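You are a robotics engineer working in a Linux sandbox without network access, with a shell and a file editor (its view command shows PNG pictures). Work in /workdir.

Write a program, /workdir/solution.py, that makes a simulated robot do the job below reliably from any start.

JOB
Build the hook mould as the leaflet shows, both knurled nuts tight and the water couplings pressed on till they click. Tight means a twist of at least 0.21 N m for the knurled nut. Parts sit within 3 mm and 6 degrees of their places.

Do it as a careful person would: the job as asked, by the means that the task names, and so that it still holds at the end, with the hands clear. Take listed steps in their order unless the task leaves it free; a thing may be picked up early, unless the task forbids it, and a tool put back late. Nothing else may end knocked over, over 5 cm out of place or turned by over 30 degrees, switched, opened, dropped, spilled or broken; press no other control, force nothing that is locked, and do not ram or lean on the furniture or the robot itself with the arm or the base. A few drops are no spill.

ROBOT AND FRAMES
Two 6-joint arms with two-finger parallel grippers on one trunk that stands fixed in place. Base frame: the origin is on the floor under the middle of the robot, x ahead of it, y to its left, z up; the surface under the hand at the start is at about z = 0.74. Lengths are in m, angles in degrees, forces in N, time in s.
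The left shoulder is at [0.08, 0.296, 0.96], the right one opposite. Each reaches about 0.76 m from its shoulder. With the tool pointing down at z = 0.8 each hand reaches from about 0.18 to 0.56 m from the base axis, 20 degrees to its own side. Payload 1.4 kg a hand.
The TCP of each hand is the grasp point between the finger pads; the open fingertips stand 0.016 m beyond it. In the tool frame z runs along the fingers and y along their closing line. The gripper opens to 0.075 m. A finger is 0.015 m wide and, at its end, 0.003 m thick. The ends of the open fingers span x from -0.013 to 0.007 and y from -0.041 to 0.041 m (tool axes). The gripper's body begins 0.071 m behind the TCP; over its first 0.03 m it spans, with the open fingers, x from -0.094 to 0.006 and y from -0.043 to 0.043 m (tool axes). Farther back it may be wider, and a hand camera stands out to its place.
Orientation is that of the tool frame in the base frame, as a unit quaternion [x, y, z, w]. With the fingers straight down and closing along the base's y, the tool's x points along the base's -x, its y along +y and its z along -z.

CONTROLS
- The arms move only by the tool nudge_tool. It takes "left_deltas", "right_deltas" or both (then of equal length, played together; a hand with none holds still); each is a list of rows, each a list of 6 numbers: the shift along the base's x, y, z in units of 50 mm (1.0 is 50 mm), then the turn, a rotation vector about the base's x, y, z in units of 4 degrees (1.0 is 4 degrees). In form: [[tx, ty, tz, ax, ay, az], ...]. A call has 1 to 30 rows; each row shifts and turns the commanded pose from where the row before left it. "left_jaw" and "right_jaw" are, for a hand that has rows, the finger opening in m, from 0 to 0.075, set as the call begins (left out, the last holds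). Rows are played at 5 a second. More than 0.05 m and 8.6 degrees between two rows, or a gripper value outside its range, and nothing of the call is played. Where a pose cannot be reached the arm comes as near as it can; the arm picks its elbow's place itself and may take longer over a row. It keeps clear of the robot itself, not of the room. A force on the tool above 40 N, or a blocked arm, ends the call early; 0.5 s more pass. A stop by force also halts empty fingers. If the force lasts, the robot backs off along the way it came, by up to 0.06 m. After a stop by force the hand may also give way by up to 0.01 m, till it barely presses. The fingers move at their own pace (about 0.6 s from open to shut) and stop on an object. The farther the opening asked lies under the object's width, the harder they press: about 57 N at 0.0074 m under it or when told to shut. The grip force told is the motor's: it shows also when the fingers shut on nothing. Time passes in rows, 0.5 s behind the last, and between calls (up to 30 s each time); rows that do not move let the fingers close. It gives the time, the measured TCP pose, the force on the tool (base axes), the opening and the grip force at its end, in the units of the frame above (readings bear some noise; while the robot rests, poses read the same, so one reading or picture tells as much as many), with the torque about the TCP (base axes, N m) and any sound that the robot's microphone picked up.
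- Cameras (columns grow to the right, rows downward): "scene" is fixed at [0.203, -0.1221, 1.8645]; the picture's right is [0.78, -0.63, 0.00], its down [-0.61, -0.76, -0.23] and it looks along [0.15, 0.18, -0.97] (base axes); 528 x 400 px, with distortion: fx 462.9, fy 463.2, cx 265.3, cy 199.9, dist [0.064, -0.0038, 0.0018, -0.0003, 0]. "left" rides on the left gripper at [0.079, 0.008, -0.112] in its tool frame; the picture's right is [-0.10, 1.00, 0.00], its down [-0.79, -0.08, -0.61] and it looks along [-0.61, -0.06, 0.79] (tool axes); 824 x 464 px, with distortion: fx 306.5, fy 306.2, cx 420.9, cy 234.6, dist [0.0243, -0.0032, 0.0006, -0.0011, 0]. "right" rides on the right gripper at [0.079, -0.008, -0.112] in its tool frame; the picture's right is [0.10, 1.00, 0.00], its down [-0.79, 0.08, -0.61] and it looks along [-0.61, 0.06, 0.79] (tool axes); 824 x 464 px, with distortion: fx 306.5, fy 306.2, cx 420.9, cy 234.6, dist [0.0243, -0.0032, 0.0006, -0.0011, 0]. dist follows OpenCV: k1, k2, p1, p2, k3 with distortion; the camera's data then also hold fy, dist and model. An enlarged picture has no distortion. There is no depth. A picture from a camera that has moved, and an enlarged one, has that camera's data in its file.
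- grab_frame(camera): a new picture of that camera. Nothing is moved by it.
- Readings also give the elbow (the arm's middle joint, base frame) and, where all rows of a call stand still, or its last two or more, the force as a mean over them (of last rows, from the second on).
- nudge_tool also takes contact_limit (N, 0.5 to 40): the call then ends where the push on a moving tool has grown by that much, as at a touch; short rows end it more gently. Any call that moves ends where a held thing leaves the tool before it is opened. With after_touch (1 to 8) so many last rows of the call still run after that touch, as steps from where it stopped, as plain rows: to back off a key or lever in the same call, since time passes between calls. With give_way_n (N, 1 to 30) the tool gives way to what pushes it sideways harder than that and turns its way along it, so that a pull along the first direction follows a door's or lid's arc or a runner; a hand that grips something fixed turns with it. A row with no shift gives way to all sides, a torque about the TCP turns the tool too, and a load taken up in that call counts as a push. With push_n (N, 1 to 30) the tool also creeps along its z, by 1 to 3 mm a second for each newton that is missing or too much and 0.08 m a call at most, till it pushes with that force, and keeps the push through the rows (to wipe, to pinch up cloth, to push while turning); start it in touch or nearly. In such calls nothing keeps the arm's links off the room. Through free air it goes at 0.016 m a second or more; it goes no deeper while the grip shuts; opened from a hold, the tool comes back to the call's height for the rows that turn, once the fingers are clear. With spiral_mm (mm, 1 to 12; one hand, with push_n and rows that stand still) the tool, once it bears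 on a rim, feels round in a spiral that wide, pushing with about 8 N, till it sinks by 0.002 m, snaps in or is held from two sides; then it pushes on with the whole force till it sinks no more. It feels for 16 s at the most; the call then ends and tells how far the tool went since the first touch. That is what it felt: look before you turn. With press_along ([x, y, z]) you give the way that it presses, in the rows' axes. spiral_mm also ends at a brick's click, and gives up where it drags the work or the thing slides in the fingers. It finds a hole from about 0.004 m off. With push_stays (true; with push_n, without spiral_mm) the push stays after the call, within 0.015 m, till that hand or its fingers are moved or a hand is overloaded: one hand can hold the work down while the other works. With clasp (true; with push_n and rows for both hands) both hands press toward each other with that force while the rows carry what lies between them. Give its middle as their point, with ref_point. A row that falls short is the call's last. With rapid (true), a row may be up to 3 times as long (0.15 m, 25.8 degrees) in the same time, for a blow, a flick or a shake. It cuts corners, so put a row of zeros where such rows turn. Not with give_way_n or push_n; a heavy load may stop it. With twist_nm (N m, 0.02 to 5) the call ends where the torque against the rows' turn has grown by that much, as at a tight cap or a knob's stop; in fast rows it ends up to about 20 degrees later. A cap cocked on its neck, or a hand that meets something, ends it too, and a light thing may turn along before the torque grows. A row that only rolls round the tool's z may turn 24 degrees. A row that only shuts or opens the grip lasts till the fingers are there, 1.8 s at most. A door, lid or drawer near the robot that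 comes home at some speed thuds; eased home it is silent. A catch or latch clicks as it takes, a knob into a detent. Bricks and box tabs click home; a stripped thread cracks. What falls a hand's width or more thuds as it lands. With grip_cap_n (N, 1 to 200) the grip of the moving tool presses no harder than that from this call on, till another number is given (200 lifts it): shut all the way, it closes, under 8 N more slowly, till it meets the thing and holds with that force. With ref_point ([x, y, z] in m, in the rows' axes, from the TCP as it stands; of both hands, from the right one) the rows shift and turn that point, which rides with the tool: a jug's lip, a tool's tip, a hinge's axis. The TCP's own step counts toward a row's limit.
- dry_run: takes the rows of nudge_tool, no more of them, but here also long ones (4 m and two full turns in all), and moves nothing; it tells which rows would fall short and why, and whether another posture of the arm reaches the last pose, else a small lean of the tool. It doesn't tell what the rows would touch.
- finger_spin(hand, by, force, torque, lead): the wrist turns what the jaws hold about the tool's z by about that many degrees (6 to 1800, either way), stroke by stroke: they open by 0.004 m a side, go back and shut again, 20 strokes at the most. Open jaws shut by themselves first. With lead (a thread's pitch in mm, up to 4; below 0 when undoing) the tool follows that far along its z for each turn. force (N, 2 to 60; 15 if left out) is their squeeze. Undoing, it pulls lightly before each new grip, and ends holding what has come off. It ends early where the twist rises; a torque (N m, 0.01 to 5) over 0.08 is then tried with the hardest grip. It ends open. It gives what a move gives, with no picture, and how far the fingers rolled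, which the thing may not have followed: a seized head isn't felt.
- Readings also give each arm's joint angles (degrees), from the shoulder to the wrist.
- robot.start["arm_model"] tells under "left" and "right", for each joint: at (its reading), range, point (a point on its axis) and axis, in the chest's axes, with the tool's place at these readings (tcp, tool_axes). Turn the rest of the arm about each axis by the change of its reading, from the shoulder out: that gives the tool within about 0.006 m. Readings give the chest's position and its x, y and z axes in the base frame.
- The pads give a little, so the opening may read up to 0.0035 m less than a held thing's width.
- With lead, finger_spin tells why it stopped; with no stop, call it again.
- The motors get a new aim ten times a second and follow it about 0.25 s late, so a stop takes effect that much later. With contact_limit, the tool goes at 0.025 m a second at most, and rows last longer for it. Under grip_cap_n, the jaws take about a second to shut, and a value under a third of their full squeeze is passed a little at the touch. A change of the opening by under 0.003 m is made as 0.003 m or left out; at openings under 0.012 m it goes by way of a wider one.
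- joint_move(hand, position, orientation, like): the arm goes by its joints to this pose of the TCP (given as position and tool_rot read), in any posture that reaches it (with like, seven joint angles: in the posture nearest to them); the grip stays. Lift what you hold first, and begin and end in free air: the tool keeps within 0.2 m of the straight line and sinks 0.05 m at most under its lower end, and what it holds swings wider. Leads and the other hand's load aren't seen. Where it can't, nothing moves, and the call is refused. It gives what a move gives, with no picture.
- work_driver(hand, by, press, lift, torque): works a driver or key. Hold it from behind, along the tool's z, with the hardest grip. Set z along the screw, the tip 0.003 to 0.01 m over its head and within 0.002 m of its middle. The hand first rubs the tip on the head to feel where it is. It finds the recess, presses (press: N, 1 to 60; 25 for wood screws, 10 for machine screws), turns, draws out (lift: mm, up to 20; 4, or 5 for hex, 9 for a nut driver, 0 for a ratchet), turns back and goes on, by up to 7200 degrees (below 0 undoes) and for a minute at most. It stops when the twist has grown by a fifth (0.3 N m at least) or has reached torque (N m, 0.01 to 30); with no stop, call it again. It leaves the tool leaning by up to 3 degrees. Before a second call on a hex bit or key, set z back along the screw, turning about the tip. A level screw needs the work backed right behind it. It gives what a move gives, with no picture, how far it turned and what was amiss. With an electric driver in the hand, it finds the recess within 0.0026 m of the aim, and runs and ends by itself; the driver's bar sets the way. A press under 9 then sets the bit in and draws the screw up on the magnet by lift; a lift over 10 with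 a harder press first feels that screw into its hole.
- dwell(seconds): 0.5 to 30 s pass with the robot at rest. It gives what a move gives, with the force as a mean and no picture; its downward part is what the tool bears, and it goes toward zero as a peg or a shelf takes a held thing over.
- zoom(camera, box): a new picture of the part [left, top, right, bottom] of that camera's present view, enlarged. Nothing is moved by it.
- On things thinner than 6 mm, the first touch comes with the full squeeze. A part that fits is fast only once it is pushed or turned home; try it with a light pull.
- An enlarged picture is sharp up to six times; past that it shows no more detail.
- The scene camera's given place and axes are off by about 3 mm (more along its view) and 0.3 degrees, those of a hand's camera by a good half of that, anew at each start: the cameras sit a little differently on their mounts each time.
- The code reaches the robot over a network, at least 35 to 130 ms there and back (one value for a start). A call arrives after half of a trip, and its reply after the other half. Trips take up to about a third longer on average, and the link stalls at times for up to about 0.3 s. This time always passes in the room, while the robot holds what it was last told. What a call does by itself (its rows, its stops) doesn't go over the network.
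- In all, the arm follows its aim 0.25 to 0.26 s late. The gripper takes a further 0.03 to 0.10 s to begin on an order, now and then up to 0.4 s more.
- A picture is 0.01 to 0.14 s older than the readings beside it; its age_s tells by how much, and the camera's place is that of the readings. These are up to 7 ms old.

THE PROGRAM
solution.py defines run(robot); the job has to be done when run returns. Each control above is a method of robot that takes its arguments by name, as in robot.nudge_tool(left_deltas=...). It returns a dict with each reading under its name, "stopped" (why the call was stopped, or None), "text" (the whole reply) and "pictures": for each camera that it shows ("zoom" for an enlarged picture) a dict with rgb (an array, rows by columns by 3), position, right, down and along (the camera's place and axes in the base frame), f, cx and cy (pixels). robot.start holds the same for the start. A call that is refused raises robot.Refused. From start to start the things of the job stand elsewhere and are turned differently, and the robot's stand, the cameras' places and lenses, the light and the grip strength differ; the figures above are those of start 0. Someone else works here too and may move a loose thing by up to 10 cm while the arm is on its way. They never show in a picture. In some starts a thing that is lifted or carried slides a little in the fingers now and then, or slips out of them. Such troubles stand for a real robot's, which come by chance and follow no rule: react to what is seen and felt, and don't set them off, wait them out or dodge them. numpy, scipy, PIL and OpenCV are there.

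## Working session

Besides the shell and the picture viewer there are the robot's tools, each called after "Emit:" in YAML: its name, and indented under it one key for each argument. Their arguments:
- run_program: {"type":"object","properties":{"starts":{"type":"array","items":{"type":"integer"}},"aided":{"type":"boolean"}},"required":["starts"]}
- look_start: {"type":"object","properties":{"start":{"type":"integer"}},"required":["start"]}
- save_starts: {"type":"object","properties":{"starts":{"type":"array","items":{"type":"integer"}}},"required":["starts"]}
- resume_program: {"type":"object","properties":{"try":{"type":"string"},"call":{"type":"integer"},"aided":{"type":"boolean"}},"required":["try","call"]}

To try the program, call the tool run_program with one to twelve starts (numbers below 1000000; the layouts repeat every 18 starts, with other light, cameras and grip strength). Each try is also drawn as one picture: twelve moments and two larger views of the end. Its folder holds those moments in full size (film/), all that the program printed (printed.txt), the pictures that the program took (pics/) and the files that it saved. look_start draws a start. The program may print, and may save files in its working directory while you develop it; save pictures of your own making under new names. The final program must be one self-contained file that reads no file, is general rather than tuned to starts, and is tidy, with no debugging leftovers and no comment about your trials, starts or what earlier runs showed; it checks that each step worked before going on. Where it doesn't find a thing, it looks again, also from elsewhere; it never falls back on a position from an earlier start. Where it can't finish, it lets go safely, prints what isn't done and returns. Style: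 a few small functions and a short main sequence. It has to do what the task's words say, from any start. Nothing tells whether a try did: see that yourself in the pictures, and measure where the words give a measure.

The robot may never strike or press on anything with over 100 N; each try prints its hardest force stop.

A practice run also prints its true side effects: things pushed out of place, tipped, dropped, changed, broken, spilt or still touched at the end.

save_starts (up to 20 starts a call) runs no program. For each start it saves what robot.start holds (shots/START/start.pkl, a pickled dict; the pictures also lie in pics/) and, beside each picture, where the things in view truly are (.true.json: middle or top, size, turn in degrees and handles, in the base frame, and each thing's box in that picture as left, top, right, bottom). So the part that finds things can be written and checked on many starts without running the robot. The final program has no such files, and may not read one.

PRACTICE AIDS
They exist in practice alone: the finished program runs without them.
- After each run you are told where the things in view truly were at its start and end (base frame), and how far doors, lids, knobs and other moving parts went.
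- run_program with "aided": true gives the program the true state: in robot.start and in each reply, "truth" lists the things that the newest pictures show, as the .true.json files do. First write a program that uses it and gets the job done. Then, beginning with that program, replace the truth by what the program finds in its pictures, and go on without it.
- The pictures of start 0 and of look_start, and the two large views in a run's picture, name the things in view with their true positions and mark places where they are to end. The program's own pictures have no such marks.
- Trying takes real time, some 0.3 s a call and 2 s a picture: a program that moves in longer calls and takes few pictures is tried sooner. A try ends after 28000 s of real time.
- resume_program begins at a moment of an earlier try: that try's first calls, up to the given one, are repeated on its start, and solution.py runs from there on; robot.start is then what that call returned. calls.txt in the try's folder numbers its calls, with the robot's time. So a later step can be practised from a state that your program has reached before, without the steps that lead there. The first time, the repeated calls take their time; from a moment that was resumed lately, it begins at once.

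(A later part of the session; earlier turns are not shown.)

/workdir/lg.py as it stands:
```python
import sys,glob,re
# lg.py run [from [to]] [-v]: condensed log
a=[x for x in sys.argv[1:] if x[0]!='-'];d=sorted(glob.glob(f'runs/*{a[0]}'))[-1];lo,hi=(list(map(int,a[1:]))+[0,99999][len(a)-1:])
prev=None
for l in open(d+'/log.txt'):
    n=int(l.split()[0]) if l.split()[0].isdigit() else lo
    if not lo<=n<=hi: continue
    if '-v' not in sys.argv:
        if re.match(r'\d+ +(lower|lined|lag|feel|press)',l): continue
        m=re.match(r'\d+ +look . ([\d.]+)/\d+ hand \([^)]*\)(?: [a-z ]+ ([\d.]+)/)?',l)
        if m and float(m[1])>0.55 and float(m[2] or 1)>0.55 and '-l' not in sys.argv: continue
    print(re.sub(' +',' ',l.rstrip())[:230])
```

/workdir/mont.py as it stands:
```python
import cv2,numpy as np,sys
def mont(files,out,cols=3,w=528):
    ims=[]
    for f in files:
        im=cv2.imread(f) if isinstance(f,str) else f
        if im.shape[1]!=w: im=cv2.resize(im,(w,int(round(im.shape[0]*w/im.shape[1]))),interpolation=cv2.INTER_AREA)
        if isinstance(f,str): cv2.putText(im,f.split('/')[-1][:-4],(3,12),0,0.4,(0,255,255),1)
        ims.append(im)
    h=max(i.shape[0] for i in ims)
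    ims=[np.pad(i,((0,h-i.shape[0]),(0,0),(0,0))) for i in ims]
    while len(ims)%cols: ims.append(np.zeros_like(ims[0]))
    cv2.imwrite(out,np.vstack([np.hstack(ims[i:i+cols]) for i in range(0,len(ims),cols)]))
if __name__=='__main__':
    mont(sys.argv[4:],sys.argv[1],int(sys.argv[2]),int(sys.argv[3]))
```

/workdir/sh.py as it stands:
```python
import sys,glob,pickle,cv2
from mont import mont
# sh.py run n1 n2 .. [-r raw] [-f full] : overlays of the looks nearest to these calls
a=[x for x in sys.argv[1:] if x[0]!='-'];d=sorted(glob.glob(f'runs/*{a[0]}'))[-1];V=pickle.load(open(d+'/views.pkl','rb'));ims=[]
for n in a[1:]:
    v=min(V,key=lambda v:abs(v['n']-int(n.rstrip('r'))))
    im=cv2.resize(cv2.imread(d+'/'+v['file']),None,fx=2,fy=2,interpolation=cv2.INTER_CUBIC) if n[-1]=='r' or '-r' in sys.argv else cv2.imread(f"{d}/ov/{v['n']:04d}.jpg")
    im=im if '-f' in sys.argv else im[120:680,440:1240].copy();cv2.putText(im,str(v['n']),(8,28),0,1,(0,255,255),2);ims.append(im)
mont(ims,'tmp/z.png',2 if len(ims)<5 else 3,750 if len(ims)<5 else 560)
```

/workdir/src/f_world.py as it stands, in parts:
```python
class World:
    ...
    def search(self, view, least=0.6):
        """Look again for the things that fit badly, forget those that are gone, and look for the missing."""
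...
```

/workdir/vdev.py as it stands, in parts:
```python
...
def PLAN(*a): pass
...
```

View /workdir/tmp/z1.png

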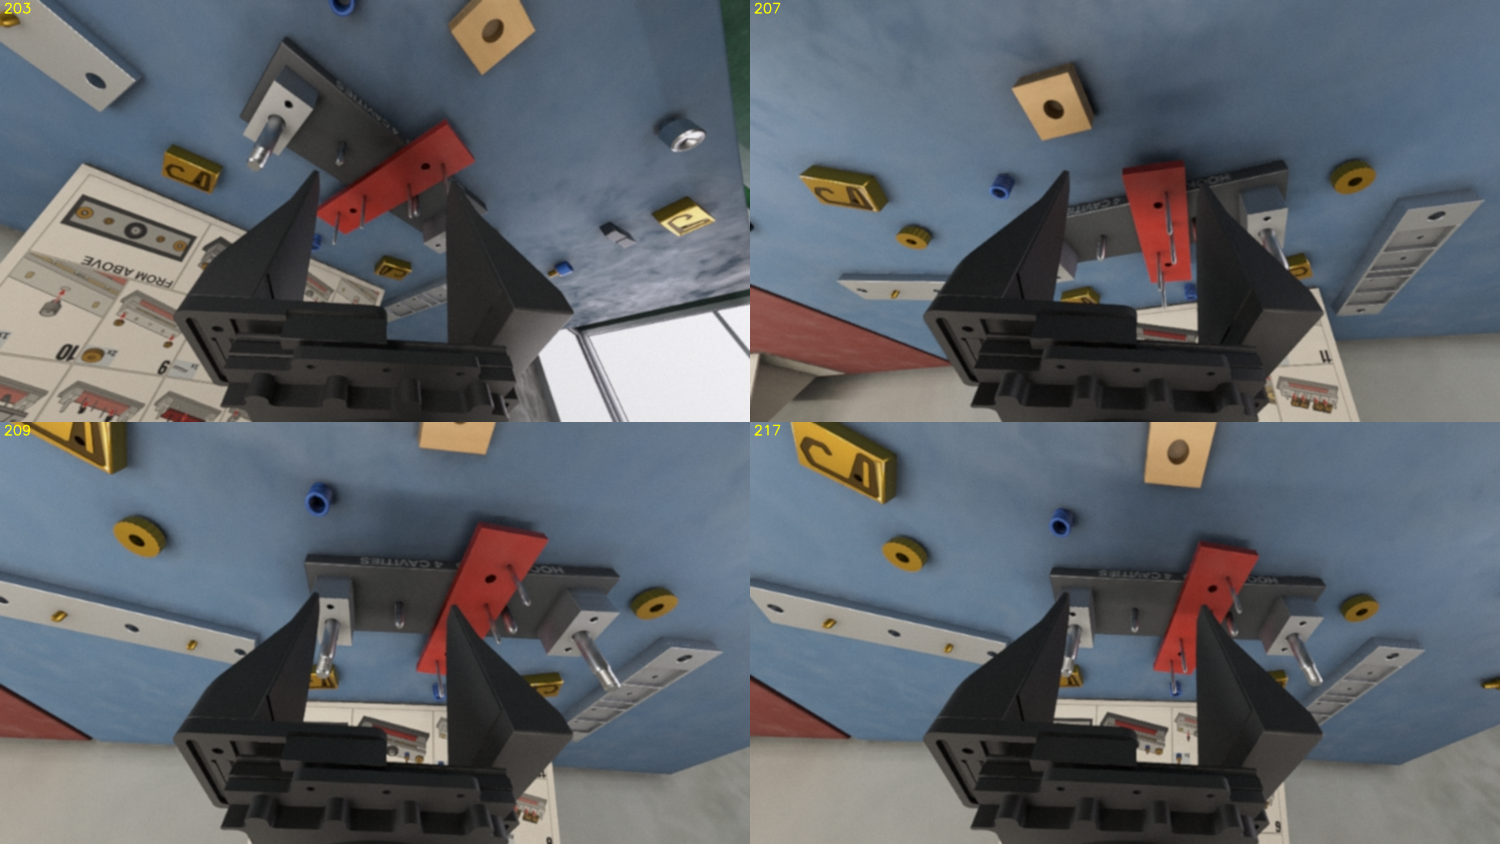

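View /workdir/tmp/z2.png

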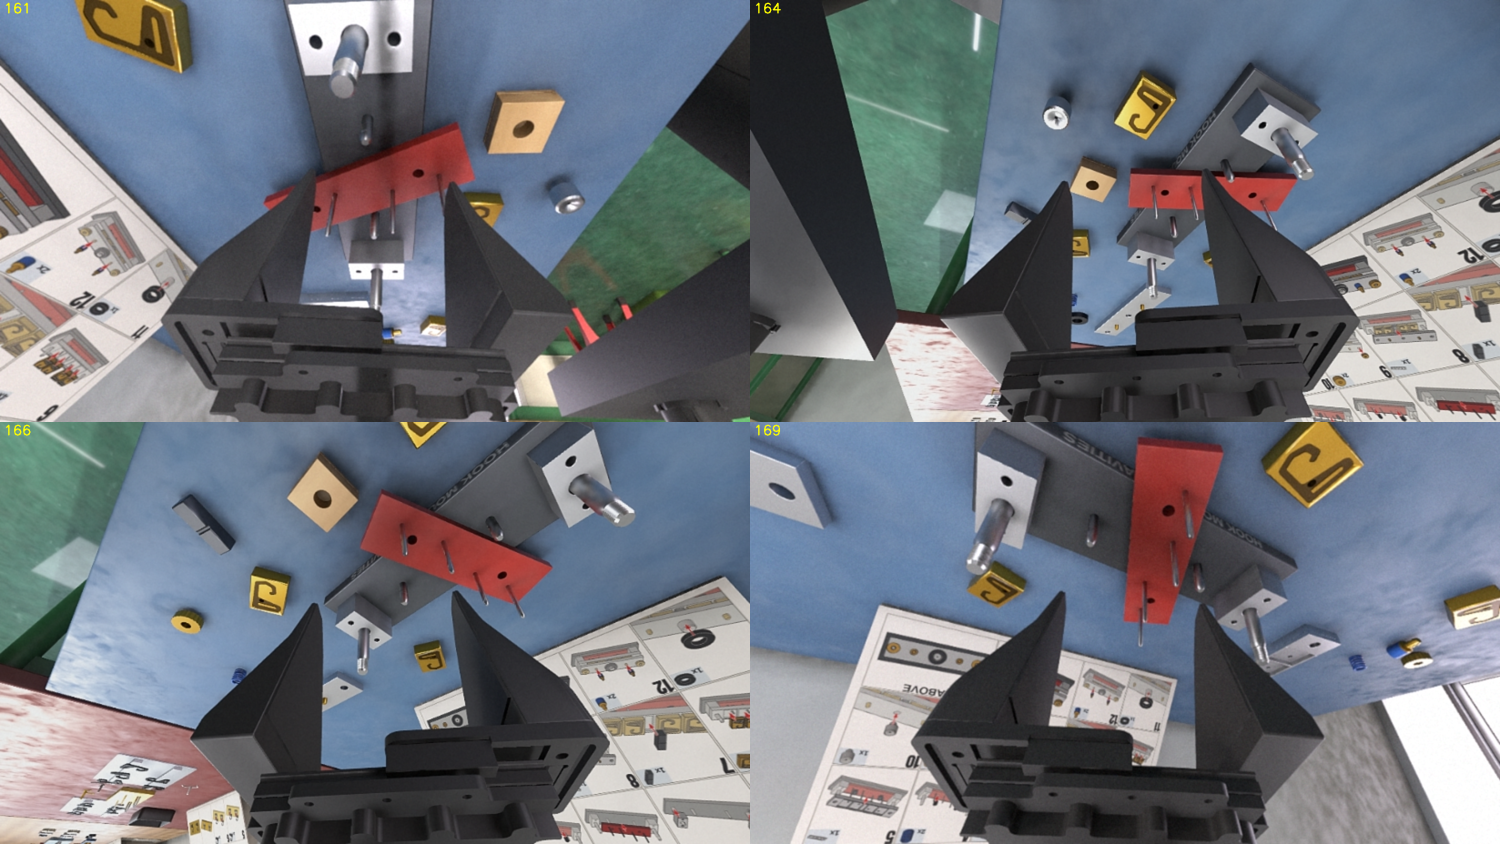

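```bash
cd /workdir; python - <<'E'
import glob,re,collections
cnt=collections.Counter();sl=collections.Counter()
for d in sorted(glob.glob('runs/041_*')+glob.glob('runs/038_*')):
    plan=None;out=[]
    for l in open(d+'/log.txt'):
        if ' PLAN ' in l:
            plan=l.strip();m=re.search(r'PLAN \w+ (.*?) \(.* w (\S+) tilt',l);key=(m[1],m[2]);cnt[key]+=1;n0=int(l.split()[0])
        if 'PRINT' in l and 'left the tool' in l:
            sl[key]+=1;out.append(f"{l.split()[0]}(+{int(l.split()[0])-n0}) {key[0]} w{key[1]} row{re.search(r'row (\d+)',l)[1]}")
    print(d[5:],out)
for k in cnt: print(k,cnt[k],sl[k])
E
```

```text
038_start19 []
038_start20 []
038_start21 []
038_start23 []
038_start25 []
038_start28 ['152(+25) ejector plate w53 row8']
041_start202 ['212(+12) spring w15.60 row5', '689(+14) runner bar w48 row1', '762(+13) runner bar w13.10 row1']
041_start204 ['126(+14) ejector plate w53 row5']
041_start206 ['418(+11) runner bar w48 row1']
041_start207 ['82(+13) spacer w56 row7', '197(+22) ejector plate w53 row5']
041_start209 []
041_start210 ['92(+11) spacer w56 row4', '597(+14) nut w29.40 row6']
041_start211 ['546(+15) pocket plate w21 row6', '565(+14) pocket plate w21 row11']
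041_start212 []
041_start213 []
041_start214 ['153(+14) ejector plate w53 row14']
041_start215 []
041_start216 []
('spacer', '30') 32 0
('ejector plate', '53') 14 4
('spring', '15.60') 50 1
('pocket plate', '56') 13 0
('insert', '48') 64 0
('runner bar', '48') 16 2
('cover plate', '56.00') 14 0
('nut', '29.40') 25 1
('bush', '22') 24 0
('ring', '46') 10 0
('coupling', '18.00') 46 0
('coupling', '18') 31 0
('ejector plate', '50') 14 0
('insert', '36') 3 0
('insert', '62') 2 0
('runner bar', '14') 1 0
('cover plate', '7.20') 3 0
('bush', '22.00') 17 0
('spacer', '56') 7 2
('spring', '17.60') 1 0
('runner bar', '47.10') 3 0
('runner bar', '15.10') 1 0
('runner bar', '13.10') 3 1
('spacer', '30.00') 1 0
('spacer', '56.00') 1 0
('nut', '29.80') 2 0
('pocket plate', '21') 3 2
('coupling', '24.00') 1 0
```

```bash
cd /workdir && for x in "202 200 214" "202 675 690" "202 749 763" "206 407 419" "207 69 83" "207 175 198" "210 81 93" "211 531 566" "214 139 154" "204 112 127"; do set -- $x; echo "== $1"; python lg.py 041_start$1 $2 $3 -v | grep -v "! nudge" | cut -c1-170; done; sed -n 195,200p runs/041_start207/calls.txt | cut -c1-400
```

```text
== 202
200 look l 0.72/914 hand (-1.5 -0.6 0.9 0.2 -0.2 -0.2) coupling:0.39
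200 PLAN left spring (430.7 93.1) cost 1.14 w 15.60 tilt 0 to (501.8 148.0) tilt 0
202 look l 0.72/1041 hand (-0.6 -0.0 0.3 0.2 -0.1 0.1) spring 0.74/40 true(-0.3 0.3 0.6 0.0 0.0)
205 look l 0.71/1064 hand (0.2 -0.4 -0.3 0.0 0.0 0.1) spring 0.73/48 true(-0.2 0.2 0.6 0.0 0.0) spacer:0.08
209 look l 0.70/1046 hand (0.9 -0.3 0.1 -0.0 -0.0 0.1) spring 0.62/51 true(0.7 -0.1 0.6 0.0 0.0)
212 PRINT stopped in row 5 (left hand): the held thing left the tool; the commanded pose is now the measured one
== 202
675 look l 0.64/593 hand (0.7 -0.3 0.3 0.1 0.2 0.0)
675 PLAN left runner bar (456.0 354.5) cost 4.80 w 48 tilt 20 to (501.1 99.0) tilt 20
677 look l 0.58/381 hand (-0.4 0.8 -0.7 -0.1 -0.1 -0.0) runner bar 0.52/73 true(0.1 0.1 0.2 -1.7 0.0)
681 look l 0.58/323 hand (-0.0 -0.2 0.4 0.0 0.0 0.0) runner bar 0.60/82 true(-0.1 -0.1 0.2 -0.2 0.0) pocket plate:0.33
686 look l 0.56/292 hand (-0.2 -0.2 0.1 0.1 -0.1 -0.0) runner bar 0.57/81 true(0.4 -0.3 0.2 -0.1 0.0) spacer:0.45
689 PRINT stopped in row 1 (left hand): the held thing left the tool; the commanded pose is now the measured one
== 202
749 MARK runner bar t=1225 cpu=129
749 PLAN left runner bar (456.9 321.3) cost 15.60 w 13.10 tilt 50 to (381.6 283.5) stage 180>90 tilt 40
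751 look l 0.57/561 hand (0.8 0.2 0.2 0.0 -0.0 -0.1) runner bar 0.65/68 insert:0.42 bush:0.38
754 look l 0.60/447 hand (1.6 -0.1 -0.2 -0.0 -0.0 -0.3) runner bar 0.65/51
760 look l 0.59/378 hand (0.2 0.7 -0.6 -0.1 -0.0 -0.0) runner bar 0.50/42 true(-0.1 3.2 0.2 -0.8 0.0)
762 PRINT stopped in row 1 (left hand): the held thing left the tool; the commanded pose is now the measured one
== 206
407 look r 0.73/974 hand (-0.7 0.7 -0.7 -0.0 0.0 -0.1) insert 0.76/141 true(0.6 0.6 -0.7 -0.6 -1.4) spacer:0.33
407 seated 0.76 1.52 (0.2 0.4 0.8 -0.9 1.0 0.6)
407 MARK runner bar t=585 cpu=54
407 PLAN left runner bar (238.2 -86.6) cost 2.78 w 48 tilt 20 to (413.0 48.6) tilt 20
410 look l 0.72/202 hand (0.8 -1.1 0.2 0.2 0.1 -0.2) runner bar 0.65/75 true(1.0 0.8 0.2 0.2 0.0)
413 look l 0.73/247 hand (0.1 0.0 -0.5 -0.0 0.1 -0.0) runner bar 0.64/83 true(1.0 0.5 0.2 0.2 0.0)
416 look l 0.67/272 hand (-0.1 -0.1 -0.4 0.0 0.1 0.0) runner bar 0.49/83 true(1.5 -0.2 0.2 -0.3 0.0)
418 PRINT stopped in row 1 (left hand): the held thing left the tool; the commanded pose is now the measured one
== 207
69 look l 0.75/1105 hand (1.4 -1.2 0.4 0.2 -0.0 -0.1) spacer 0.82/86 true(1.1 0.3 -0.2 -0.9 -0.8)
69 seated 0.82 0.63 (0.1 -0.3 0.2 0.8 0.3 -0.1)
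69 MARK spacer t=108 cpu=24
69 PLAN right spacer (263.8 -361.1) cost 1.41 w 56 tilt 0 to (455.1 -123.0) tilt 0
72 look r 0.77/528 hand (-0.0 0.2 0.3 -0.1 0.2 0.0) spacer 0.72/110 true(-2.0 2.6 0.0 -0.4 0.0)
75 look r 0.76/557 hand (-0.1 0.2 -0.5 -0.2 0.0 -0.0) spacer 0.69/128 true(-1.9 2.7 0.0 -0.3 0.0)
80 look r 0.71/570 hand (0.9 -0.3 0.0 -0.0 0.2 -0.1) spacer 0.61/137 true(-2.0 2.7 0.0 -0.1 0.0)
82 PRINT stopped in row 7 (right hand): the held thing left the tool; the commanded pose is now the measured one
== 207
175 astray 0.50 0.65 (2.3 2.4 1.5 0.6 0.0 -0.1)
175 look r 0.68/1260 hand (2.6 1.9 2.0 0.5 -0.2 -0.1) spacer 0.78/88 true(-1.0 -0.6 -0.3 -0.3 -1.4)
175 seated 0.78 1.07 (-0.2 0.4 0.3 -0.9 -1.0 0.3)
175 MARK ejector plate t=235 cpu=33
175 PLAN left ejector plate (537.7 -10.0) cost 4.61 w 53 tilt 30 to (449.2 -17.2) tilt 30
178 look l 0.73/875 hand (-0.3 1.2 -1.0 -0.0 -0.1 0.3) ejector plate 0.76/232 true(-0.3 -0.9 -0.5 -0.6 0.0)
182 look l 0.72/862 hand (-0.9 1.1 -0.6 -0.1 0.2 -0.1) ejector plate 0.77/282 true(-1.0 -0.8 -0.5 -0.5 0.0)
191 look l 0.71/741 hand (0.4 -0.3 -0.2 0.1 0.2 0.1) ejector plate 0.79/257 true(-0.7 -1.6 -0.5 -0.4 0.0)
196 feel 0.79 [np.float64(0.58), np.float64(0.74)] (0.4 0.2 -1.2 0.3 6.6 1.4)
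196 look l 0.74/1120 hand (-0.2 -1.1 0.1 -0.0 -0.2 0.1) ejector plate 0.80/262 true(0.2 -0.4 -0.1 0.2 0.3)
197 PRINT stopped in row 5 (left hand): the held thing left the tool; the commanded pose is now the measured one
== 210
81 look l 0.77/1298 hand (2.2 -0.2 1.9 -0.3 0.2 0.1) spacer 0.85/80 true(0.6 -0.1 -0.1 -0.8 -1.0)
81 seated 0.85 0.58 (0.1 0.4 0.1 -1.0 -0.0 -0.2)
81 MARK spacer t=109 cpu=15
81 PLAN right spacer (268.7 -149.0) cost 1.18 w 56 tilt 10 to (399.1 -19.2) tilt 10
84 look r 0.74/1114 hand (2.1 -2.2 0.3 0.3 0.7 -0.0) spacer 0.74/111 true(0.6 0.4 0.0 0.0 0.0)
86 look r 0.73/1174 hand (0.1 0.0 0.3 0.2 0.1 0.0) spacer 0.75/130 true(0.7 0.6 0.0 0.0 0.0)
89 look r 0.72/1192 hand (-0.1 0.0 -0.0 0.1 0.1 -0.0) spacer 0.75/137 true(0.2 0.8 0.0 -0.0 0.0)
92 PRINT stopped in row 4 (right hand): the held thing left the tool; the commanded pose is now the measured one
== 211
531 look r 0.77/849 hand (-2.0 -0.2 0.1 0.2 -0.0 -0.4) spring 0.78/44 true(-0.2 -0.2 -0.2 0.0 -2.2)
531 seated 0.78 1.15 (-0.4 0.4 0.8 -2.0 -0.9 -0.0)
531 MARK pocket plate t=1049 cpu=121
531 PLAN left pocket plate (611.1 352.8) cost 11.71 w 21 tilt 30 to (444.2 51.7) tilt 30
534 look l 0.73/645 hand (-0.4 -0.1 0.0 0.0 -0.1 -0.0) pocket plate 0.75/640 true(-2.9 -0.1 0.0 0.7 0.0)
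537 look l 0.68/687 hand (0.5 -0.2 0.5 0.0 0.1 0.0) pocket plate 0.74/631 true(-2.7 -0.7 0.0 0.6 0.0) runner bar:0.19
542 look l 0.65/690 hand (-0.1 -0.0 -0.0 -0.0 -0.0 0.0) pocket plate 0.72/603 true(-2.2 -2.0 0.0 0.6 0.0) runner bar:0.23
546 keys ['stopped', 'text', 'time_s', 'chest position', 'chest axes', 'heard', 'stopped in row 6 (left hand)', 'truth', 'pictures'] thud
546 PRINT stopped in row 6 (left hand): the held thing left the tool; the commanded pose is now the measured one
549 MARK pocket plate t=1077 cpu=123
551 look l 0.72/470 hand (0.1 -0.6 0.1 0.0 -0.1 0.0)
551 PLAN left pocket plate (605.7 351.3) cost 10.81 w 21 tilt 20 to (444.2 51.7) tilt 20
553 look l 0.75/671 hand (-0.0 -0.3 0.0 -0.0 -0.0 0.0) pocket plate 0.77/662 true(-4.3 -1.2 0.0 -0.3 0.0)
557 look l 0.70/727 hand (-0.3 -0.8 -0.3 0.0 -0.0 0.0) pocket plate 0.75/651 true(-4.4 -1.4 0.0 -0.3 0.0) runner bar:0.38
561 look l 0.70/746 hand (0.0 0.1 0.4 -0.0 -0.0 -0.0) pocket plate 0.75/647 true(-3.3 -1.1 0.0 -0.2 0.0)
565 PRINT stopped in row 11 (left hand): the held thing left the tool; the commanded pose is now the measured one
== 214
139 astray 0.29 0.72 (-1.6 -0.2 -2.1 -0.5 -0.7 0.4)
139 look r 0.74/1177 hand (-1.5 -0.1 -1.8 -0.5 -0.7 0.5) spacer 0.82/92 true(0.4 -0.1 -0.3 -0.1 -0.8)
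139 seated 0.82 0.69 (-0.1 -0.2 0.3 0.8 0.0 0.1)
139 MARK ejector plate t=191 cpu=24
139 PLAN left ejector plate (600.1 72.2) cost 4.45 w 53 tilt 20 to (471.4 -31.6) tilt 20
142 astray 0.37 0.73 (3.7 -0.2 -0.5 0.2 -0.2 0.1)
142 look l 0.79/835 hand (3.3 0.5 -0.8 0.2 0.2 0.2) ejector plate 0.80/229 true(0.2 -1.3 -0.5 -0.0 0.0)
144 look l 0.79/788 hand (-0.1 -0.3 0.1 0.0 0.1 -0.0) ejector plate 0.79/269 true(-0.0 -0.7 -0.5 -0.0 0.0)
148 look l 0.77/701 hand (-0.9 0.5 -0.4 -0.2 -0.2 -0.1) ejector plate 0.79/256 true(0.1 -0.4 0.5 0.1 0.0)
152 feel 0.79 [np.float64(0.26), np.float64(0.75)] (0.5 -0.2 -0.4 1.9 21.0 4.1)
152 look l 0.74/1142 hand (-1.6 -1.2 0.2 0.1 -0.1 0.3) ejector plate 0.80/282 true(0.6 -0.4 -0.3 -0.1 0.0)
153 PRINT stopped in row 14 (left hand): the held thing left the tool; the commanded pose is now the measured one
== 204
112 look r 0.72/978 hand (2.8 -2.3 0.1 0.2 0.1 -0.1) spacer 0.86/90 true(0.0 0.4 0.3 -0.0 -1.8) pocket plate:0.34 insert:0.33
112 seated 0.86 0.32 (-0.5 -0.1 -0.3 0.3 -1.8 0.0)
112 MARK ejector plate t=162 cpu=25
112 PLAN left ejector plate (596.1 -12.2) cost 6.08 w 53 tilt 30 to (477.2 21.6) tilt 30
115 look l 0.73/473 hand (2.0 0.3 0.3 -0.1 0.2 0.1) ejector plate 0.76/235 true(0.4 -0.5 -0.5 -0.9 0.0)
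117 look l 0.74/511 hand (-1.5 0.9 0.2 -0.1 -0.1 0.2) ejector plate 0.78/280 true(0.1 -0.3 -0.5 -0.8 0.0)
120 look l 0.74/493 hand (-0.6 0.8 -0.8 -0.0 -0.0 0.1) ejector plate 0.77/262 true(-0.7 -0.6 0.5 -0.8 0.0)
125 feel 0.77 [np.float64(0.35), np.float64(0.72)] (0.1 0.3 -0.3 0.7 8.2 1.9)
125 look l 0.73/976 hand (-1.2 -1.9 -2.1 0.2 -0.0 0.2) ejector plate 0.77/267 true(0.6 -2.1 -0.5 0.2 0.1)
126 PRINT stopped in row 5 (left hand): the held thing left the tool; the commanded pose is now the measured one
195 264.4 s nudge_tool
196 264.4 s grab_frame
197 266.3 s nudge_tool
198 267.1 s nudge_tool
199 268.9 s nudge_tool
200 270.3 s nudge_tool
```

```bash
cd /workdir && python sh.py 041_start214 148 152 && cp tmp/z.png tmp/z1.png && python sh.py 041_start207 191 196 && python -c "
import cv2,numpy as np
cv2.imwrite('tmp/z.png',np.vstack([cv2.imread('tmp/z1.png'),cv2.imread('tmp/z.png')]))"; python - <<'E'
import glob,re
for d in sorted(glob.glob('/workdir/runs/041_*')+glob.glob('/workdir/runs/038_*')):
    on=False;out=[]
    for l in open(d+'/log.txt'):
        if ' PLAN ' in l:
            on='ejector' in l and 'w 53' in l
            if on: out.append('\n   '+l.strip()[:130])
        if on and ('feel' in l): out.append(l.split()[0]+l[l.rindex('('):].strip())
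        if on and ('ended' in l or 'PRINT' in l): out.append(l.strip()[:40])
    if out: print(d[14:],*out)
E
```

```text
038_start19 
   106 PLAN left ejector plate (521.8 18.3) cost 5.50 w 53 tilt 30 to (409.8 -1.0)  tilt 30 125(-1.4 -0.6 -3.5 -0.3 16.6 5.4) 130(0.1 -0.3 -0.2 0.0 1.1 -0.2) 135(0.3 0.0 -0.3 0.1 0.7 -0.2) 138(0.1 -0.1 -0.3 0.0 0.1 0.0) 148    ended 30.27 153(0.1 -0.1 -0.1 0.0 -0.1 -0.0) 157(0.2 -0.0 -0.3 0.2 0.4 -0.0) 162(0.1 -0.0 -0.2 0.2 0.2 -0.0) 214    ended 5.56
038_start20 
   125 PLAN right ejector plate (598.2 -55.4) cost 7.15 w 53 tilt 40 to (478.3 -91.7)  tilt 40 139(0.2 0.1 -0.5 0.1 3.4 0.6) 145(-0.5 -0.2 0.3 0.6 0.8 0.8) 152(0.0 -0.0 -0.0 0.3 -0.2 0.3) 155(-0.0 0.0 0.0 0.1 -0.1 0.1) 168    ended -0.51
038_start28 
   127 PLAN right ejector plate (614.8 -114.8) cost 8.05 w 53 tilt 40 to (502.5 -59.5)  tilt 40 151(0.2 -0.0 -0.8 0.1 2.6 0.7) 152 PRINT stopped in row 8 (right hand): 232 PRINT no ejector plate was found 306 PRINT no ejector plate was found 382 PRINT no ejector plate was found 460 PRINT no ejector plate was found 534 PRINT no ejector plate was found 610 PRINT no ejector plate was found 686 PRINT no ejector plate was found 762 PRINT no ejector plate was found 838 PRINT no ejector plate was found 840 PRINT Not done: the ejector plate, t
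041_start202 
   139 PLAN left ejector plate (644.8 22.4) cost 9.89 w 53 tilt 50 to (501.4 99.0)  tilt 50 151(0.2 0.0 -0.7 0.0 2.7 0.6) 156(-0.1 -0.1 0.1 0.2 0.0 0.3) 160(0.0 0.0 0.0 0.1 0.0 0.0) 162(-0.0 0.0 0.0 0.1 -0.0 0.0) 180    ended 0.85
041_start204 
   112 PLAN left ejector plate (596.1 -12.2) cost 6.08 w 53 tilt 30 to (477.2 21.6)  tilt 30 125(0.1 0.3 -0.3 0.7 8.2 1.9) 126 PRINT stopped in row 5 (left hand):  
   304 PLAN left ejector plate (567.1 15.7) cost 9.48 w 53 tilt 20 to (326.0 94.9) stage 0>0 tilt 20 307 PRINT the ejector plate is not where 
   310 PLAN right ejector plate (556.5 6.0) cost 8.51 w 53 tilt 30 to (477.2 21.6)  tilt 30 313 PRINT the ejector plate is not where
041_start206 
   106 PLAN left ejector plate (539.3 50.3) cost 4.61 w 53 tilt 30 to (413.5 48.9)  tilt 30 122(1.0 -0.1 0.9 1.2 6.7 3.3) 127(0.1 0.1 -0.0 0.1 -0.3 -0.0) 134(0.0 0.0 -0.0 0.0 -0.0 0.0) 145    ended -0.15
041_start207 
   175 PLAN left ejector plate (537.7 -10.0) cost 4.61 w 53 tilt 30 to (449.2 -17.2)  tilt 30 196(0.4 0.2 -1.2 0.3 6.6 1.4) 197 PRINT stopped in row 5 (left hand):  278 PRINT no ejector plate was found 354 PRINT no ejector plate was found 434 PRINT no ejector plate was found 512 PRINT no ejector plate was found 592 PRINT no ejector plate was found 668 PRINT no ejector plate was found 746 PRINT no ejector plate was found 824 PRINT no ejector plate was found 900 PRINT no ejector plate was found 902 PRINT Not done: the ejector plate, t
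041_start210 
   139 PLAN left ejector plate (551.5 94.1) cost 4.23 w 53 tilt 20 to (397.5 86.8)  tilt 20 151(0.5 -0.1 -1.3 0.5 16.4 2.7) 159(0.8 -0.1 -1.0 3.0 19.8 3.0) 167(-0.2 0.1 0.4 0.0 0.0 -0.0) 178    ended 0.42
041_start211 
   119 PLAN left ejector plate (565.1 -4.9) cost 7.36 w 53 tilt 40 to (444.2 51.7)  tilt 40 134(0.2 0.2 -1.2 0.1 2.7 0.5) 139(0.0 0.0 0.0 0.1 -0.0 0.1) 144(0.0 -0.0 -0.0 0.0 0.0 0.0) 155    ended 0.04
041_start212 
   124 PLAN left ejector plate (590.4 13.8) cost 6.89 w 53 tilt 40 to (456.4 21.4)  tilt 40 143(0.0 -0.1 -0.2 -0.0 2.8 0.6) 148(0.0 0.0 -0.0 0.1 -0.0 0.1) 153(0.0 0.0 0.0 0.1 -0.0 0.0) 156(-0.0 0.0 0.0 0.0 -0.0 0.0) 167    ended -0.06
041_start213 
   132 PLAN right ejector plate (589.1 -103.3) cost 5.32 w 53 tilt 30 to (406.3 -98.3)  tilt 30 149(0.2 0.0 -0.3 -0.1 3.6 0.5) 154(-0.4 -0.1 0.1 0.3 1.4 0.8) 158(-0.0 0.0 -0.0 0.1 -0.0 0.1) 169    ended 0.16
041_start214 
   139 PLAN left ejector plate (600.1 72.2) cost 4.45 w 53 tilt 20 to (471.4 -31.6)  tilt 20 152(0.5 -0.2 -0.4 1.9 21.0 4.1) 153 PRINT stopped in row 14 (left hand): 230 PRINT no ejector plate was found 304 PRINT no ejector plate was found 378 PRINT no ejector plate was found 454 PRINT no ejector plate was found 530 PRINT no ejector plate was found 606 PRINT no ejector plate was found 680 PRINT no ejector plate was found 754 PRINT no ejector plate was found 826 PRINT no ejector plate was found 828 PRINT Not done: the ejector plate, t
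```

View /workdir/tmp/z.png

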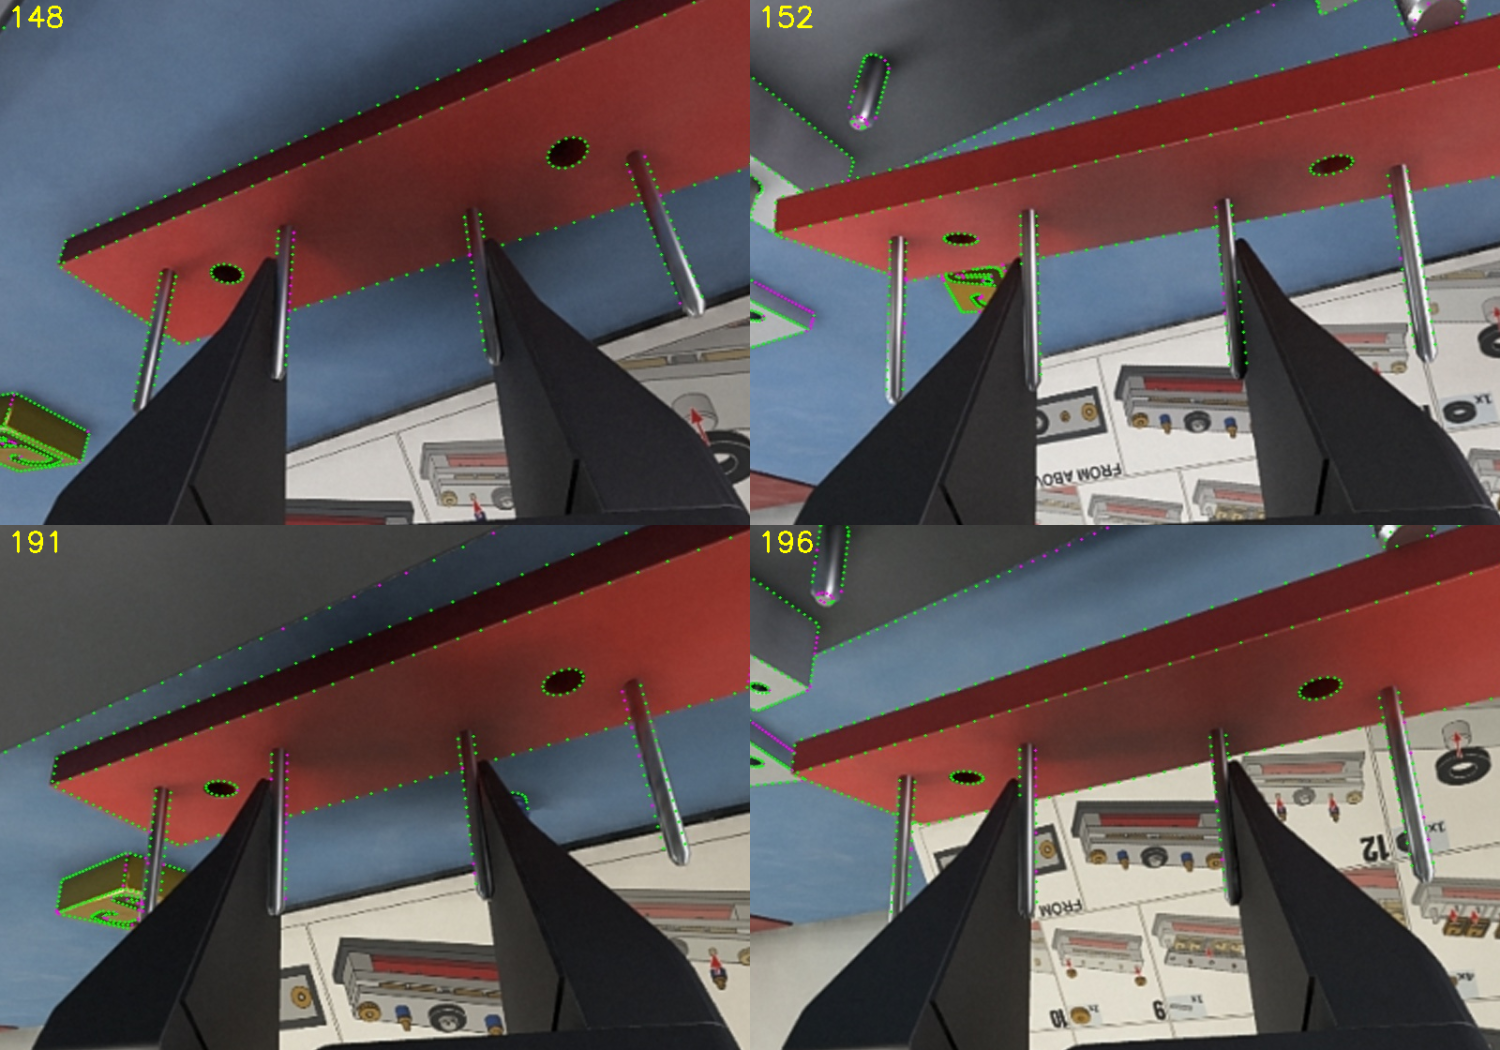

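```bash
cd /workdir && cat t_plan.py; python lg.py 041_start211 565 640 | grep -v "rub\|look" | cut -c1-150; grep -h "PLAN" runs/041_*/log.txt runs/038_*/log.txt | grep "plate" | grep -v "ejector" | cut -c1-140 | sort -k4,5 | awk '{ if ($9>4) print }'
```

```text
from vdev import *
for i in map(int,sys.argv[1:]):
    w=load_world(f"tmp/world{i}.pkl");t=time.time();out=[]
    for step in STEPS:
        for _ in range(12):
            seats=open_seats(w,*step)
            if not seats or not any(b.kind==step[0] for b in w.loose): break
            m,seat=choose(w,seats);b=m.body
            out.append(f"{b.kind[:3]}{m.arm.name[0].upper()}{m.cost:.0f}/{round(180-lean(b.pose@m.grasp))}"+('' if m.stance is None else 'D>' if m.drags else '>')+('h' if 'plate' in b.kind and m.width not in(50,56) else ''))
            if not np.isfinite(m.cost): m.stance=None;out[-1]+=str(b.pose[:2,3].round())
            b.pose=m.goal
            if m.stance is None: w.loose.remove(b);w.built[b]=seat
            else: b.stance=m.stance
    print(i,f'{time.time()-t:.0f}s',*out)
565 ! nudge_tool stopped in row 11 (left hand): the held thing left the tool; the commanded pose is now the measured one
565 PRINT stopped in row 11 (left hand): the held thing left the tool; the commanded pose is now the measured one
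568 MARK pocket plate t=1100 cpu=125
570 PLAN left pocket plate (560.9 204.5) cost 9.02 w 21 tilt 20 to (444.2 51.7) tilt 20
617 ended 1.09
622 seated 0.79 0.48 (-0.0 0.4 0.3 -0.3 0.0 0.0)
622 MARK insert t=1164 cpu=128
622 PLAN right insert (292.3 94.9) cost 1.67 w 48 tilt 10 to (426.1 -14.9) tilt 10
501 PLAN right cover plate (608.7 -278.2) cost 14.26 w 7.20 tilt 30 to (547.2 -276.9) stage 0>0 tilt 30
521 PLAN right cover plate (572.2 -273.5) cost 13.42 w 7.20 tilt 20 to (558.2 -258.8) stage 0>0 tilt 20
539 PLAN right cover plate (562.2 -268.7) cost 5.84 w 56.00 tilt 20 to (453.9 -12.8)  tilt 20
960 PLAN right cover plate (595.0 -407.4) cost 9.34 w 56.00 tilt 30 to (406.3 -98.3)  tilt 30
968 PLAN right cover plate (600.2 -409.3) cost 12.89 w 7.20 tilt 30 to (558.0 -418.9) stage 0>0 tilt 30
241 PLAN left pocket plate (693.1 335.2) cost 5.83 w 56 tilt 40 to (456.4 21.4)  tilt 40
243 PLAN left pocket plate (548.8 180.4) cost 4.47 w 56 tilt 0 to (339.9 79.5) stage 0>0 tilt 0
531 PLAN left pocket plate (611.1 352.8) cost 11.71 w 21 tilt 30 to (444.2 51.7)  tilt 30
551 PLAN left pocket plate (605.7 351.3) cost 10.81 w 21 tilt 20 to (444.2 51.7)  tilt 20
570 PLAN left pocket plate (560.9 204.5) cost 9.02 w 21 tilt 20 to (444.2 51.7)  tilt 20
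```

```bash
cd /workdir && python lg.py 041_start202 181 372 -l| grep -v "rub\|astray" | grep "PLAN\|PRINT\|spring\|MARK" | cut -c1-170 | head -40; python lg.py 041_start211 155 470 -l| grep "PLAN\|PRINT\|spring " | grep -v MARK | cut -c1-170 | head -40;  python lg.py 041_start213 170 600 -l| grep "PLAN\|PRINT\|spring " | grep -v MARK| cut -c1-170 | head -30
```

```text
185 MARK spring t=282 cpu=38
185 PLAN left spring (424.0 159.3) cost 1.12 w 15.60 tilt 0 to (501.8 148.0) tilt 0
187 look l 0.68/924 hand (0.8 -0.1 -0.3 -0.0 -0.0 -0.1) spring 0.73/41 true(1.4 1.0 0.6 0.0 0.0) spacer:0.14
190 look l 0.65/868 hand (-0.1 -0.1 -0.1 -0.1 -0.0 0.1) spring 0.08/47 true(6.9 -65.0 0.6 0.0 0.0) spring:0.08
190 PRINT the spring is no longer there
193 MARK spring t=294 cpu=40
193 PLAN left spring (346.4 318.0) cost 1.42 w 15.60 tilt 0 to (501.8 148.0) tilt 0
195 look l 0.59/1172 hand (-0.4 -0.1 0.1 0.0 -0.0 0.0) spring 0.39/40 true(84.1 -224.6 0.6 0.0 0.0) spacer:0.18 runner bar:0.21 spring:0.39
195 PRINT the spring is not where it was
198 MARK spring t=302 cpu=42
200 PLAN left spring (430.7 93.1) cost 1.14 w 15.60 tilt 0 to (501.8 148.0) tilt 0
202 look l 0.72/1041 hand (-0.6 -0.0 0.3 0.2 -0.1 0.1) spring 0.74/40 true(-0.3 0.3 0.6 0.0 0.0)
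205 look l 0.71/1064 hand (0.2 -0.4 -0.3 0.0 0.0 0.1) spring 0.73/48 true(-0.2 0.2 0.6 0.0 0.0) spacer:0.08
209 look l 0.70/1046 hand (0.9 -0.3 0.1 -0.0 -0.0 0.1) spring 0.62/51 true(0.7 -0.1 0.6 0.0 0.0)
212 PRINT stopped in row 5 (left hand): the held thing left the tool; the commanded pose is now the measured one
215 MARK spring t=324 cpu=45
217 PLAN left spring (428.1 91.5) cost 1.17 w 15.60 tilt 0 to (501.8 148.0) tilt 0
219 look l 0.73/1026 hand (1.4 -0.6 -0.4 -0.2 0.0 -0.2) spring 0.74/40 true(0.5 0.5 0.6 0.0 0.0)
222 look l 0.69/1061 hand (0.6 -0.4 -0.1 0.0 0.1 -0.1) spring 0.73/47 true(0.7 0.5 0.6 0.0 0.0) coupling:0.44
227 look l 0.68/1009 hand (-0.6 -0.1 -0.1 -0.0 0.1 0.2) spring 0.66/52 true(0.2 0.3 0.6 0.0 0.0) insert:0.17
231 look l 0.72/771 hand (-1.9 -2.1 -0.7 0.5 -0.2 0.4) spring 0.55/51 true(0.3 -0.1 0.2 0.0 0.5) insert:0.32
233 look l 0.73/821 hand (0.5 0.1 -0.3 -0.1 0.1 -0.1) spring 0.52/51 true(0.9 -0.0 0.3 0.0 0.3) spacer:0.23
235 look l 0.72/843 hand (-0.1 0.2 0.1 -0.0 -0.0 0.0) spring 0.55/51 true(0.4 -0.3 0.1 0.0 0.5) spacer:0.23
248 look l 0.73/818 hand (-1.2 -1.8 -0.1 0.2 -0.0 0.2) spring 0.68/43 true(0.7 0.5 1.1 0.0 -1.5)
248 MARK spring t=370 cpu=49
250 look l 0.71/1414 hand (-0.3 -0.1 0.4 0.0 0.1 -0.0) spring 0.68/23 true(0.3 0.6 0.6 0.0 -0.7) coupling:0.42 coupling:0.17
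252 look l 0.72/934 hand (-0.8 -0.4 -0.3 -0.0 -0.1 0.2) spring 0.77/22 true(0.2 0.5 0.6 0.0 -0.8)
254 look l 0.69/978 hand (-0.9 0.4 0.4 -0.2 -0.1 -0.2) spring 0.69/23 true(0.5 0.7 0.6 0.0 -0.8) coupling:0.14
257 look r 0.66/752 hand (0.5 -0.2 -0.3 0.1 0.1 -0.1) spring 0.65/20 true(0.2 0.9 0.6 0.0 -0.2) coupling:0.38 coupling:0.30
260 look l 0.69/1027 hand (-0.3 0.1 -0.6 0.0 -0.1 -0.0) spring 0.68/27 true(0.3 0.6 0.6 0.0 -0.4) coupling:0.31
260 PLAN left spring (596.9 264.9) cost 60.37 w 17.60 tilt 20 to (559.7 291.8) stage 90>90 tilt 20
262 look l 0.67/399 hand (0.7 -0.3 0.3 0.1 -0.1 -0.1) spring 0.70/29 true(-91.6 -104.7 28.2 0.0 -90.0)
268 look l 0.62/283 hand (0.1 0.7 0.3 -0.0 0.1 -0.1) spring 0.69/35 true(-93.2 -103.6 28.2 0.0 -90.0)
274 look l 0.61/234 hand (-0.3 0.2 -0.7 -0.1 -0.0 -0.0) spring 0.24/34 true(-93.2 -103.6 28.2 0.0 -90.0) spring:0.24
278 look l 0.64/762 hand (-1.4 -0.7 0.4 0.1 -0.0 0.4) spring 0.64/36 true(-53.7 -131.8 -7.8 0.0 -90.9)
289 look l 0.63/818 hand (-0.8 -0.3 0.1 0.1 -0.1 0.2) spring 0.18/29 true(-54.7 -134.0 28.2 0.0 -90.0) bush:0.45 spring:0.18
289 MARK spring t=435 cpu=56
289 PLAN left spring (563.8 289.2) cost 13.21 w 15.60 tilt 20 to (515.8 301.1) stage 90>90 tilt 20
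291 look l 0.60/455 hand (0.7 -0.3 0.8 0.0 0.1 -0.0) spring 0.14/43 true(-54.7 -134.0 28.2 0.0 -90.0) spring:0.14
291 PRINT the spring is not where it was
160 PLAN left spring (292.2 151.7) cost 1.37 w 15.60 tilt 0 to (456.8 99.1) tilt 0
162 look l 0.74/1084 hand (-0.1 -0.3 0.8 -0.1 0.6 -0.2) spring 0.26/40 true(393.0 349.8 0.6 0.0 0.0) spring:0.26
162 PRINT the spring is not where it was
165 PLAN left spring (469.8 333.3) cost 1.54 w 15.60 tilt 0 to (456.8 99.1) tilt 0
167 look l 0.67/907 hand (-1.8 0.1 -1.4 0.1 -0.3 0.2) spring 0.19/39 true(215.5 168.1 0.6 0.0 -0.0) spring:0.19
167 PRINT the spring is not where it was
245 PRINT no spring was found
290 PLAN left spring (487.0 334.9) cost 7.37 w 15.60 tilt 50 to (458.9 340.1) stage 90>0 tilt 40
292 look l 0.63/667 hand (-0.9 1.4 0.1 -0.2 -0.0 -0.0) spring 0.06/54 true(205.7 172.3 2.2 0.0 -90.0) spring:0.06
292 PRINT the spring is not where it was
295 PLAN left spring (688.9 499.9) cost 8.00 w 15.60 tilt 50 to (456.8 99.1) tilt 50
297 look l 0.56/152 hand (-0.4 -0.9 -0.7 0.1 0.0 0.0) spring 0.56/50 true(-4.1 -1.1 0.6 0.0 0.0)
300 look l 0.70/247 hand (0.4 -1.1 0.9 0.1 0.0 -0.1) spring 0.70/46 true(-2.3 -1.1 0.6 0.0 0.0)
309 look l 0.70/247 hand (1.1 0.3 0.4 0.0 0.1 -0.0) spring 0.56/44 true(-0.4 -0.8 0.6 0.0 0.0)
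314 look l 0.68/1036 hand (-1.3 0.3 0.7 -0.2 -0.0 0.1) spring 0.59/44 true(1.5 0.1 -0.5 0.0 -0.0)
316 look l 0.69/1012 hand (0.2 0.3 0.3 -0.0 -0.1 -0.0) spring 0.57/44 true(1.7 -0.6 -0.1 0.0 -0.3)
320 look l 0.65/1038 hand (0.9 -1.1 -0.6 0.1 -0.0 0.1) spring 0.56/45 true(2.2 -0.4 0.6 0.0 -0.6) spacer:0.21
323 look l 0.68/1009 hand (0.8 -0.4 -0.5 0.1 0.0 0.2) spring 0.56/45 true(2.7 -0.2 0.2 0.0 0.5)
351 look l 0.69/1029 hand (-0.4 0.3 0.6 -0.3 -0.1 0.0) spring 0.65/49 true(0.4 -0.3 0.4 0.0 -4.9)
354 look r 0.68/1059 hand (-0.1 -0.5 0.5 0.3 0.0 0.0) spring 0.73/25 true(-0.4 -0.2 0.6 0.0 -0.2)
356 look r 0.69/883 hand (-0.3 -0.3 0.3 0.0 -0.0 0.1) spring 0.67/30 true(-0.4 -0.2 0.6 0.0 -0.5)
358 look r 0.64/1093 hand (0.2 0.3 -0.1 -0.0 0.1 0.0) spring 0.72/22 true(-0.6 0.0 0.6 0.0 -0.2) pocket plate:0.31
360 look r 0.69/941 hand (-0.5 1.7 -0.7 -0.1 -0.1 -0.2) spring 0.77/11 true(-0.6 0.2 0.6 0.0 -0.6)
363 look l 0.74/990 hand (-0.5 0.6 -1.0 -0.1 -0.1 0.1) spring 0.78/35 true(-0.4 -0.4 0.6 0.0 -0.4) pocket plate:0.43
365 look l 0.75/1576 hand (0.1 -0.5 0.0 0.1 0.0 0.1) spring 0.80/27 true(-0.4 -0.3 0.6 0.0 -0.3)
368 look r 0.67/1175 hand (-0.0 -1.3 0.6 0.1 0.0 0.2) spring 0.68/26 true(-0.3 -0.3 0.6 0.0 -0.3)
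370 look r 0.74/1301 hand (-0.0 -0.1 -0.4 -0.0 -0.0 0.0) spring 0.00/0 true(-0.3 -0.3 0.6 0.0 -0.3)
373 look l 0.74/970 hand (0.3 -0.6 0.3 0.1 0.0 0.0) spring 0.79/58 true(-0.6 -0.2 0.5 0.0 -0.4) coupling:0.37
375 look l 0.74/932 hand (0.5 -0.7 -0.2 0.1 0.1 0.1) spring 0.79/30 true(-0.5 -0.5 0.6 0.0 -0.4)
377 look l 0.70/858 hand (0.4 1.2 0.2 -0.1 0.1 -0.3) spring 0.00/0 true(-0.5 -0.5 0.6 0.0 -0.4)
380 look r 0.70/785 hand (-0.1 -0.5 -0.0 -0.1 0.0 -0.0) spring 0.79/54 true(-0.6 0.0 0.4 0.0 -0.6)
382 look r 0.75/933 hand (0.1 1.2 -0.5 -0.1 0.1 -0.0) spring 0.79/35 true(-0.5 0.2 0.6 0.0 -0.5)
385 look l 0.72/790 hand (-0.5 -0.2 -0.3 0.1 -0.1 -0.1) spring 0.83/31 true(-1.1 -0.3 0.5 0.0 -0.5)
387 look l 0.74/781 hand (0.2 0.2 0.1 -0.0 0.1 -0.0) spring 0.00/0 true(-1.1 -0.3 0.5 0.0 -0.5) coupling:0.18 coupling:0.41
390 look r 0.74/746 hand (-0.2 -0.5 -0.1 0.0 -0.1 0.1) spring 0.00/0 true(-1.1 -0.3 0.5 0.0 -0.5)
395 look l 0.71/561 hand (-0.6 -0.3 -0.3 -0.0 -0.0 0.1) spring 0.00/0 true(-1.1 -0.3 0.5 0.0 -0.5) spacer:0.25
395 PLAN left spring (484.5 340.4) cost 10.00 w 15.60 tilt 50 to (264.2 220.5) stage 90>0 tilt 40
397 look l 0.66/705 hand (-0.6 0.8 0.3 -0.1 0.0 -0.1) spring 0.13/55 true(-21.6 -234.6 28.2 0.0 -90.0) spring:0.13
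397 PRINT the spring is not where it was
400 PLAN left spring (469.2 347.0) cost 11.68 w 15.60 tilt 0 to (373.5 341.3) stage 90>90 tilt 0
174 PLAN left spring (294.5 292.9) cost 2.06 w 15.60 tilt 0 to (403.4 -49.4) tilt 0
177 look l 0.76/578 hand (-0.8 0.5 -0.5 -0.2 -0.2 0.0) spring 0.71/40 true(-0.3 -0.0 0.6 0.0 0.0) runner bar:0.20
180 look l 0.79/594 hand (-0.1 0.2 -0.2 -0.1 -0.1 -0.0) spring 0.71/48 true(-0.6 0.1 0.6 0.0 0.0)
184 look l 0.77/593 hand (-0.0 -1.2 0.2 0.3 0.1 0.2) spring 0.61/52 true(-1.1 0.1 0.6 0.0 0.0)
187 look l 0.76/833 hand (0.6 0.2 1.3 -0.1 -0.1 -0.2) spring 0.65/52 true(-0.5 -0.1 -0.2 0.0 -0.2)
192 look l 0.77/836 hand (-0.5 0.6 -0.8 -0.1 -0.1 -0.0) spring 0.62/52 true(-0.9 -0.2 0.3 0.0 -0.1) spacer:0.33
194 look l 0.75/844 hand (0.9 -0.0 0.8 0.1 0.2 -0.1) spring 0.59/52 true(0.1 -0.3 -0.5 0.0 -0.2) spacer:0.38
202 look l 0.76/837 hand (-0.2 0.5 -0.4 -0.1 -0.0 0.0) spring 0.63/52 true(-0.1 -0.5 -1.0 0.0 -0.1) spacer:0.36
220 look l 0.78/817 hand (-0.7 -0.1 0.6 -0.3 -0.2 0.0) spring 0.78/43 true(-0.3 -0.0 -0.3 0.0 -2.4)
220 PLAN left spring (437.9 149.8) cost 4.13 w 15.60 tilt 0 to (305.1 19.1) stage 0>0 tilt 0
222 look l 0.74/1011 hand (0.1 -0.1 -1.4 0.1 0.1 -0.1) spring 0.21/39 true(-35.6 -199.3 26.6 0.0 0.0) nut:0.44 spring:0.21
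222 PRINT the spring is not where it was
299 PRINT no spring was found
371 PRINT no spring was found
445 PRINT no spring was found
519 PRINT no spring was found
589 PLAN left spring (439.7 151.3) cost 3.91 w 15.60 tilt 0 to (313.0 36.1) stage 0>0 tilt 0
591 look l 0.77/1555 hand (-1.3 -1.1 0.0 -0.1 -0.0 0.1) spring 0.32/41 true(-37.4 -200.7 26.6 0.0 -0.0) spring:0.32
591 PRINT the spring is not where it was
```

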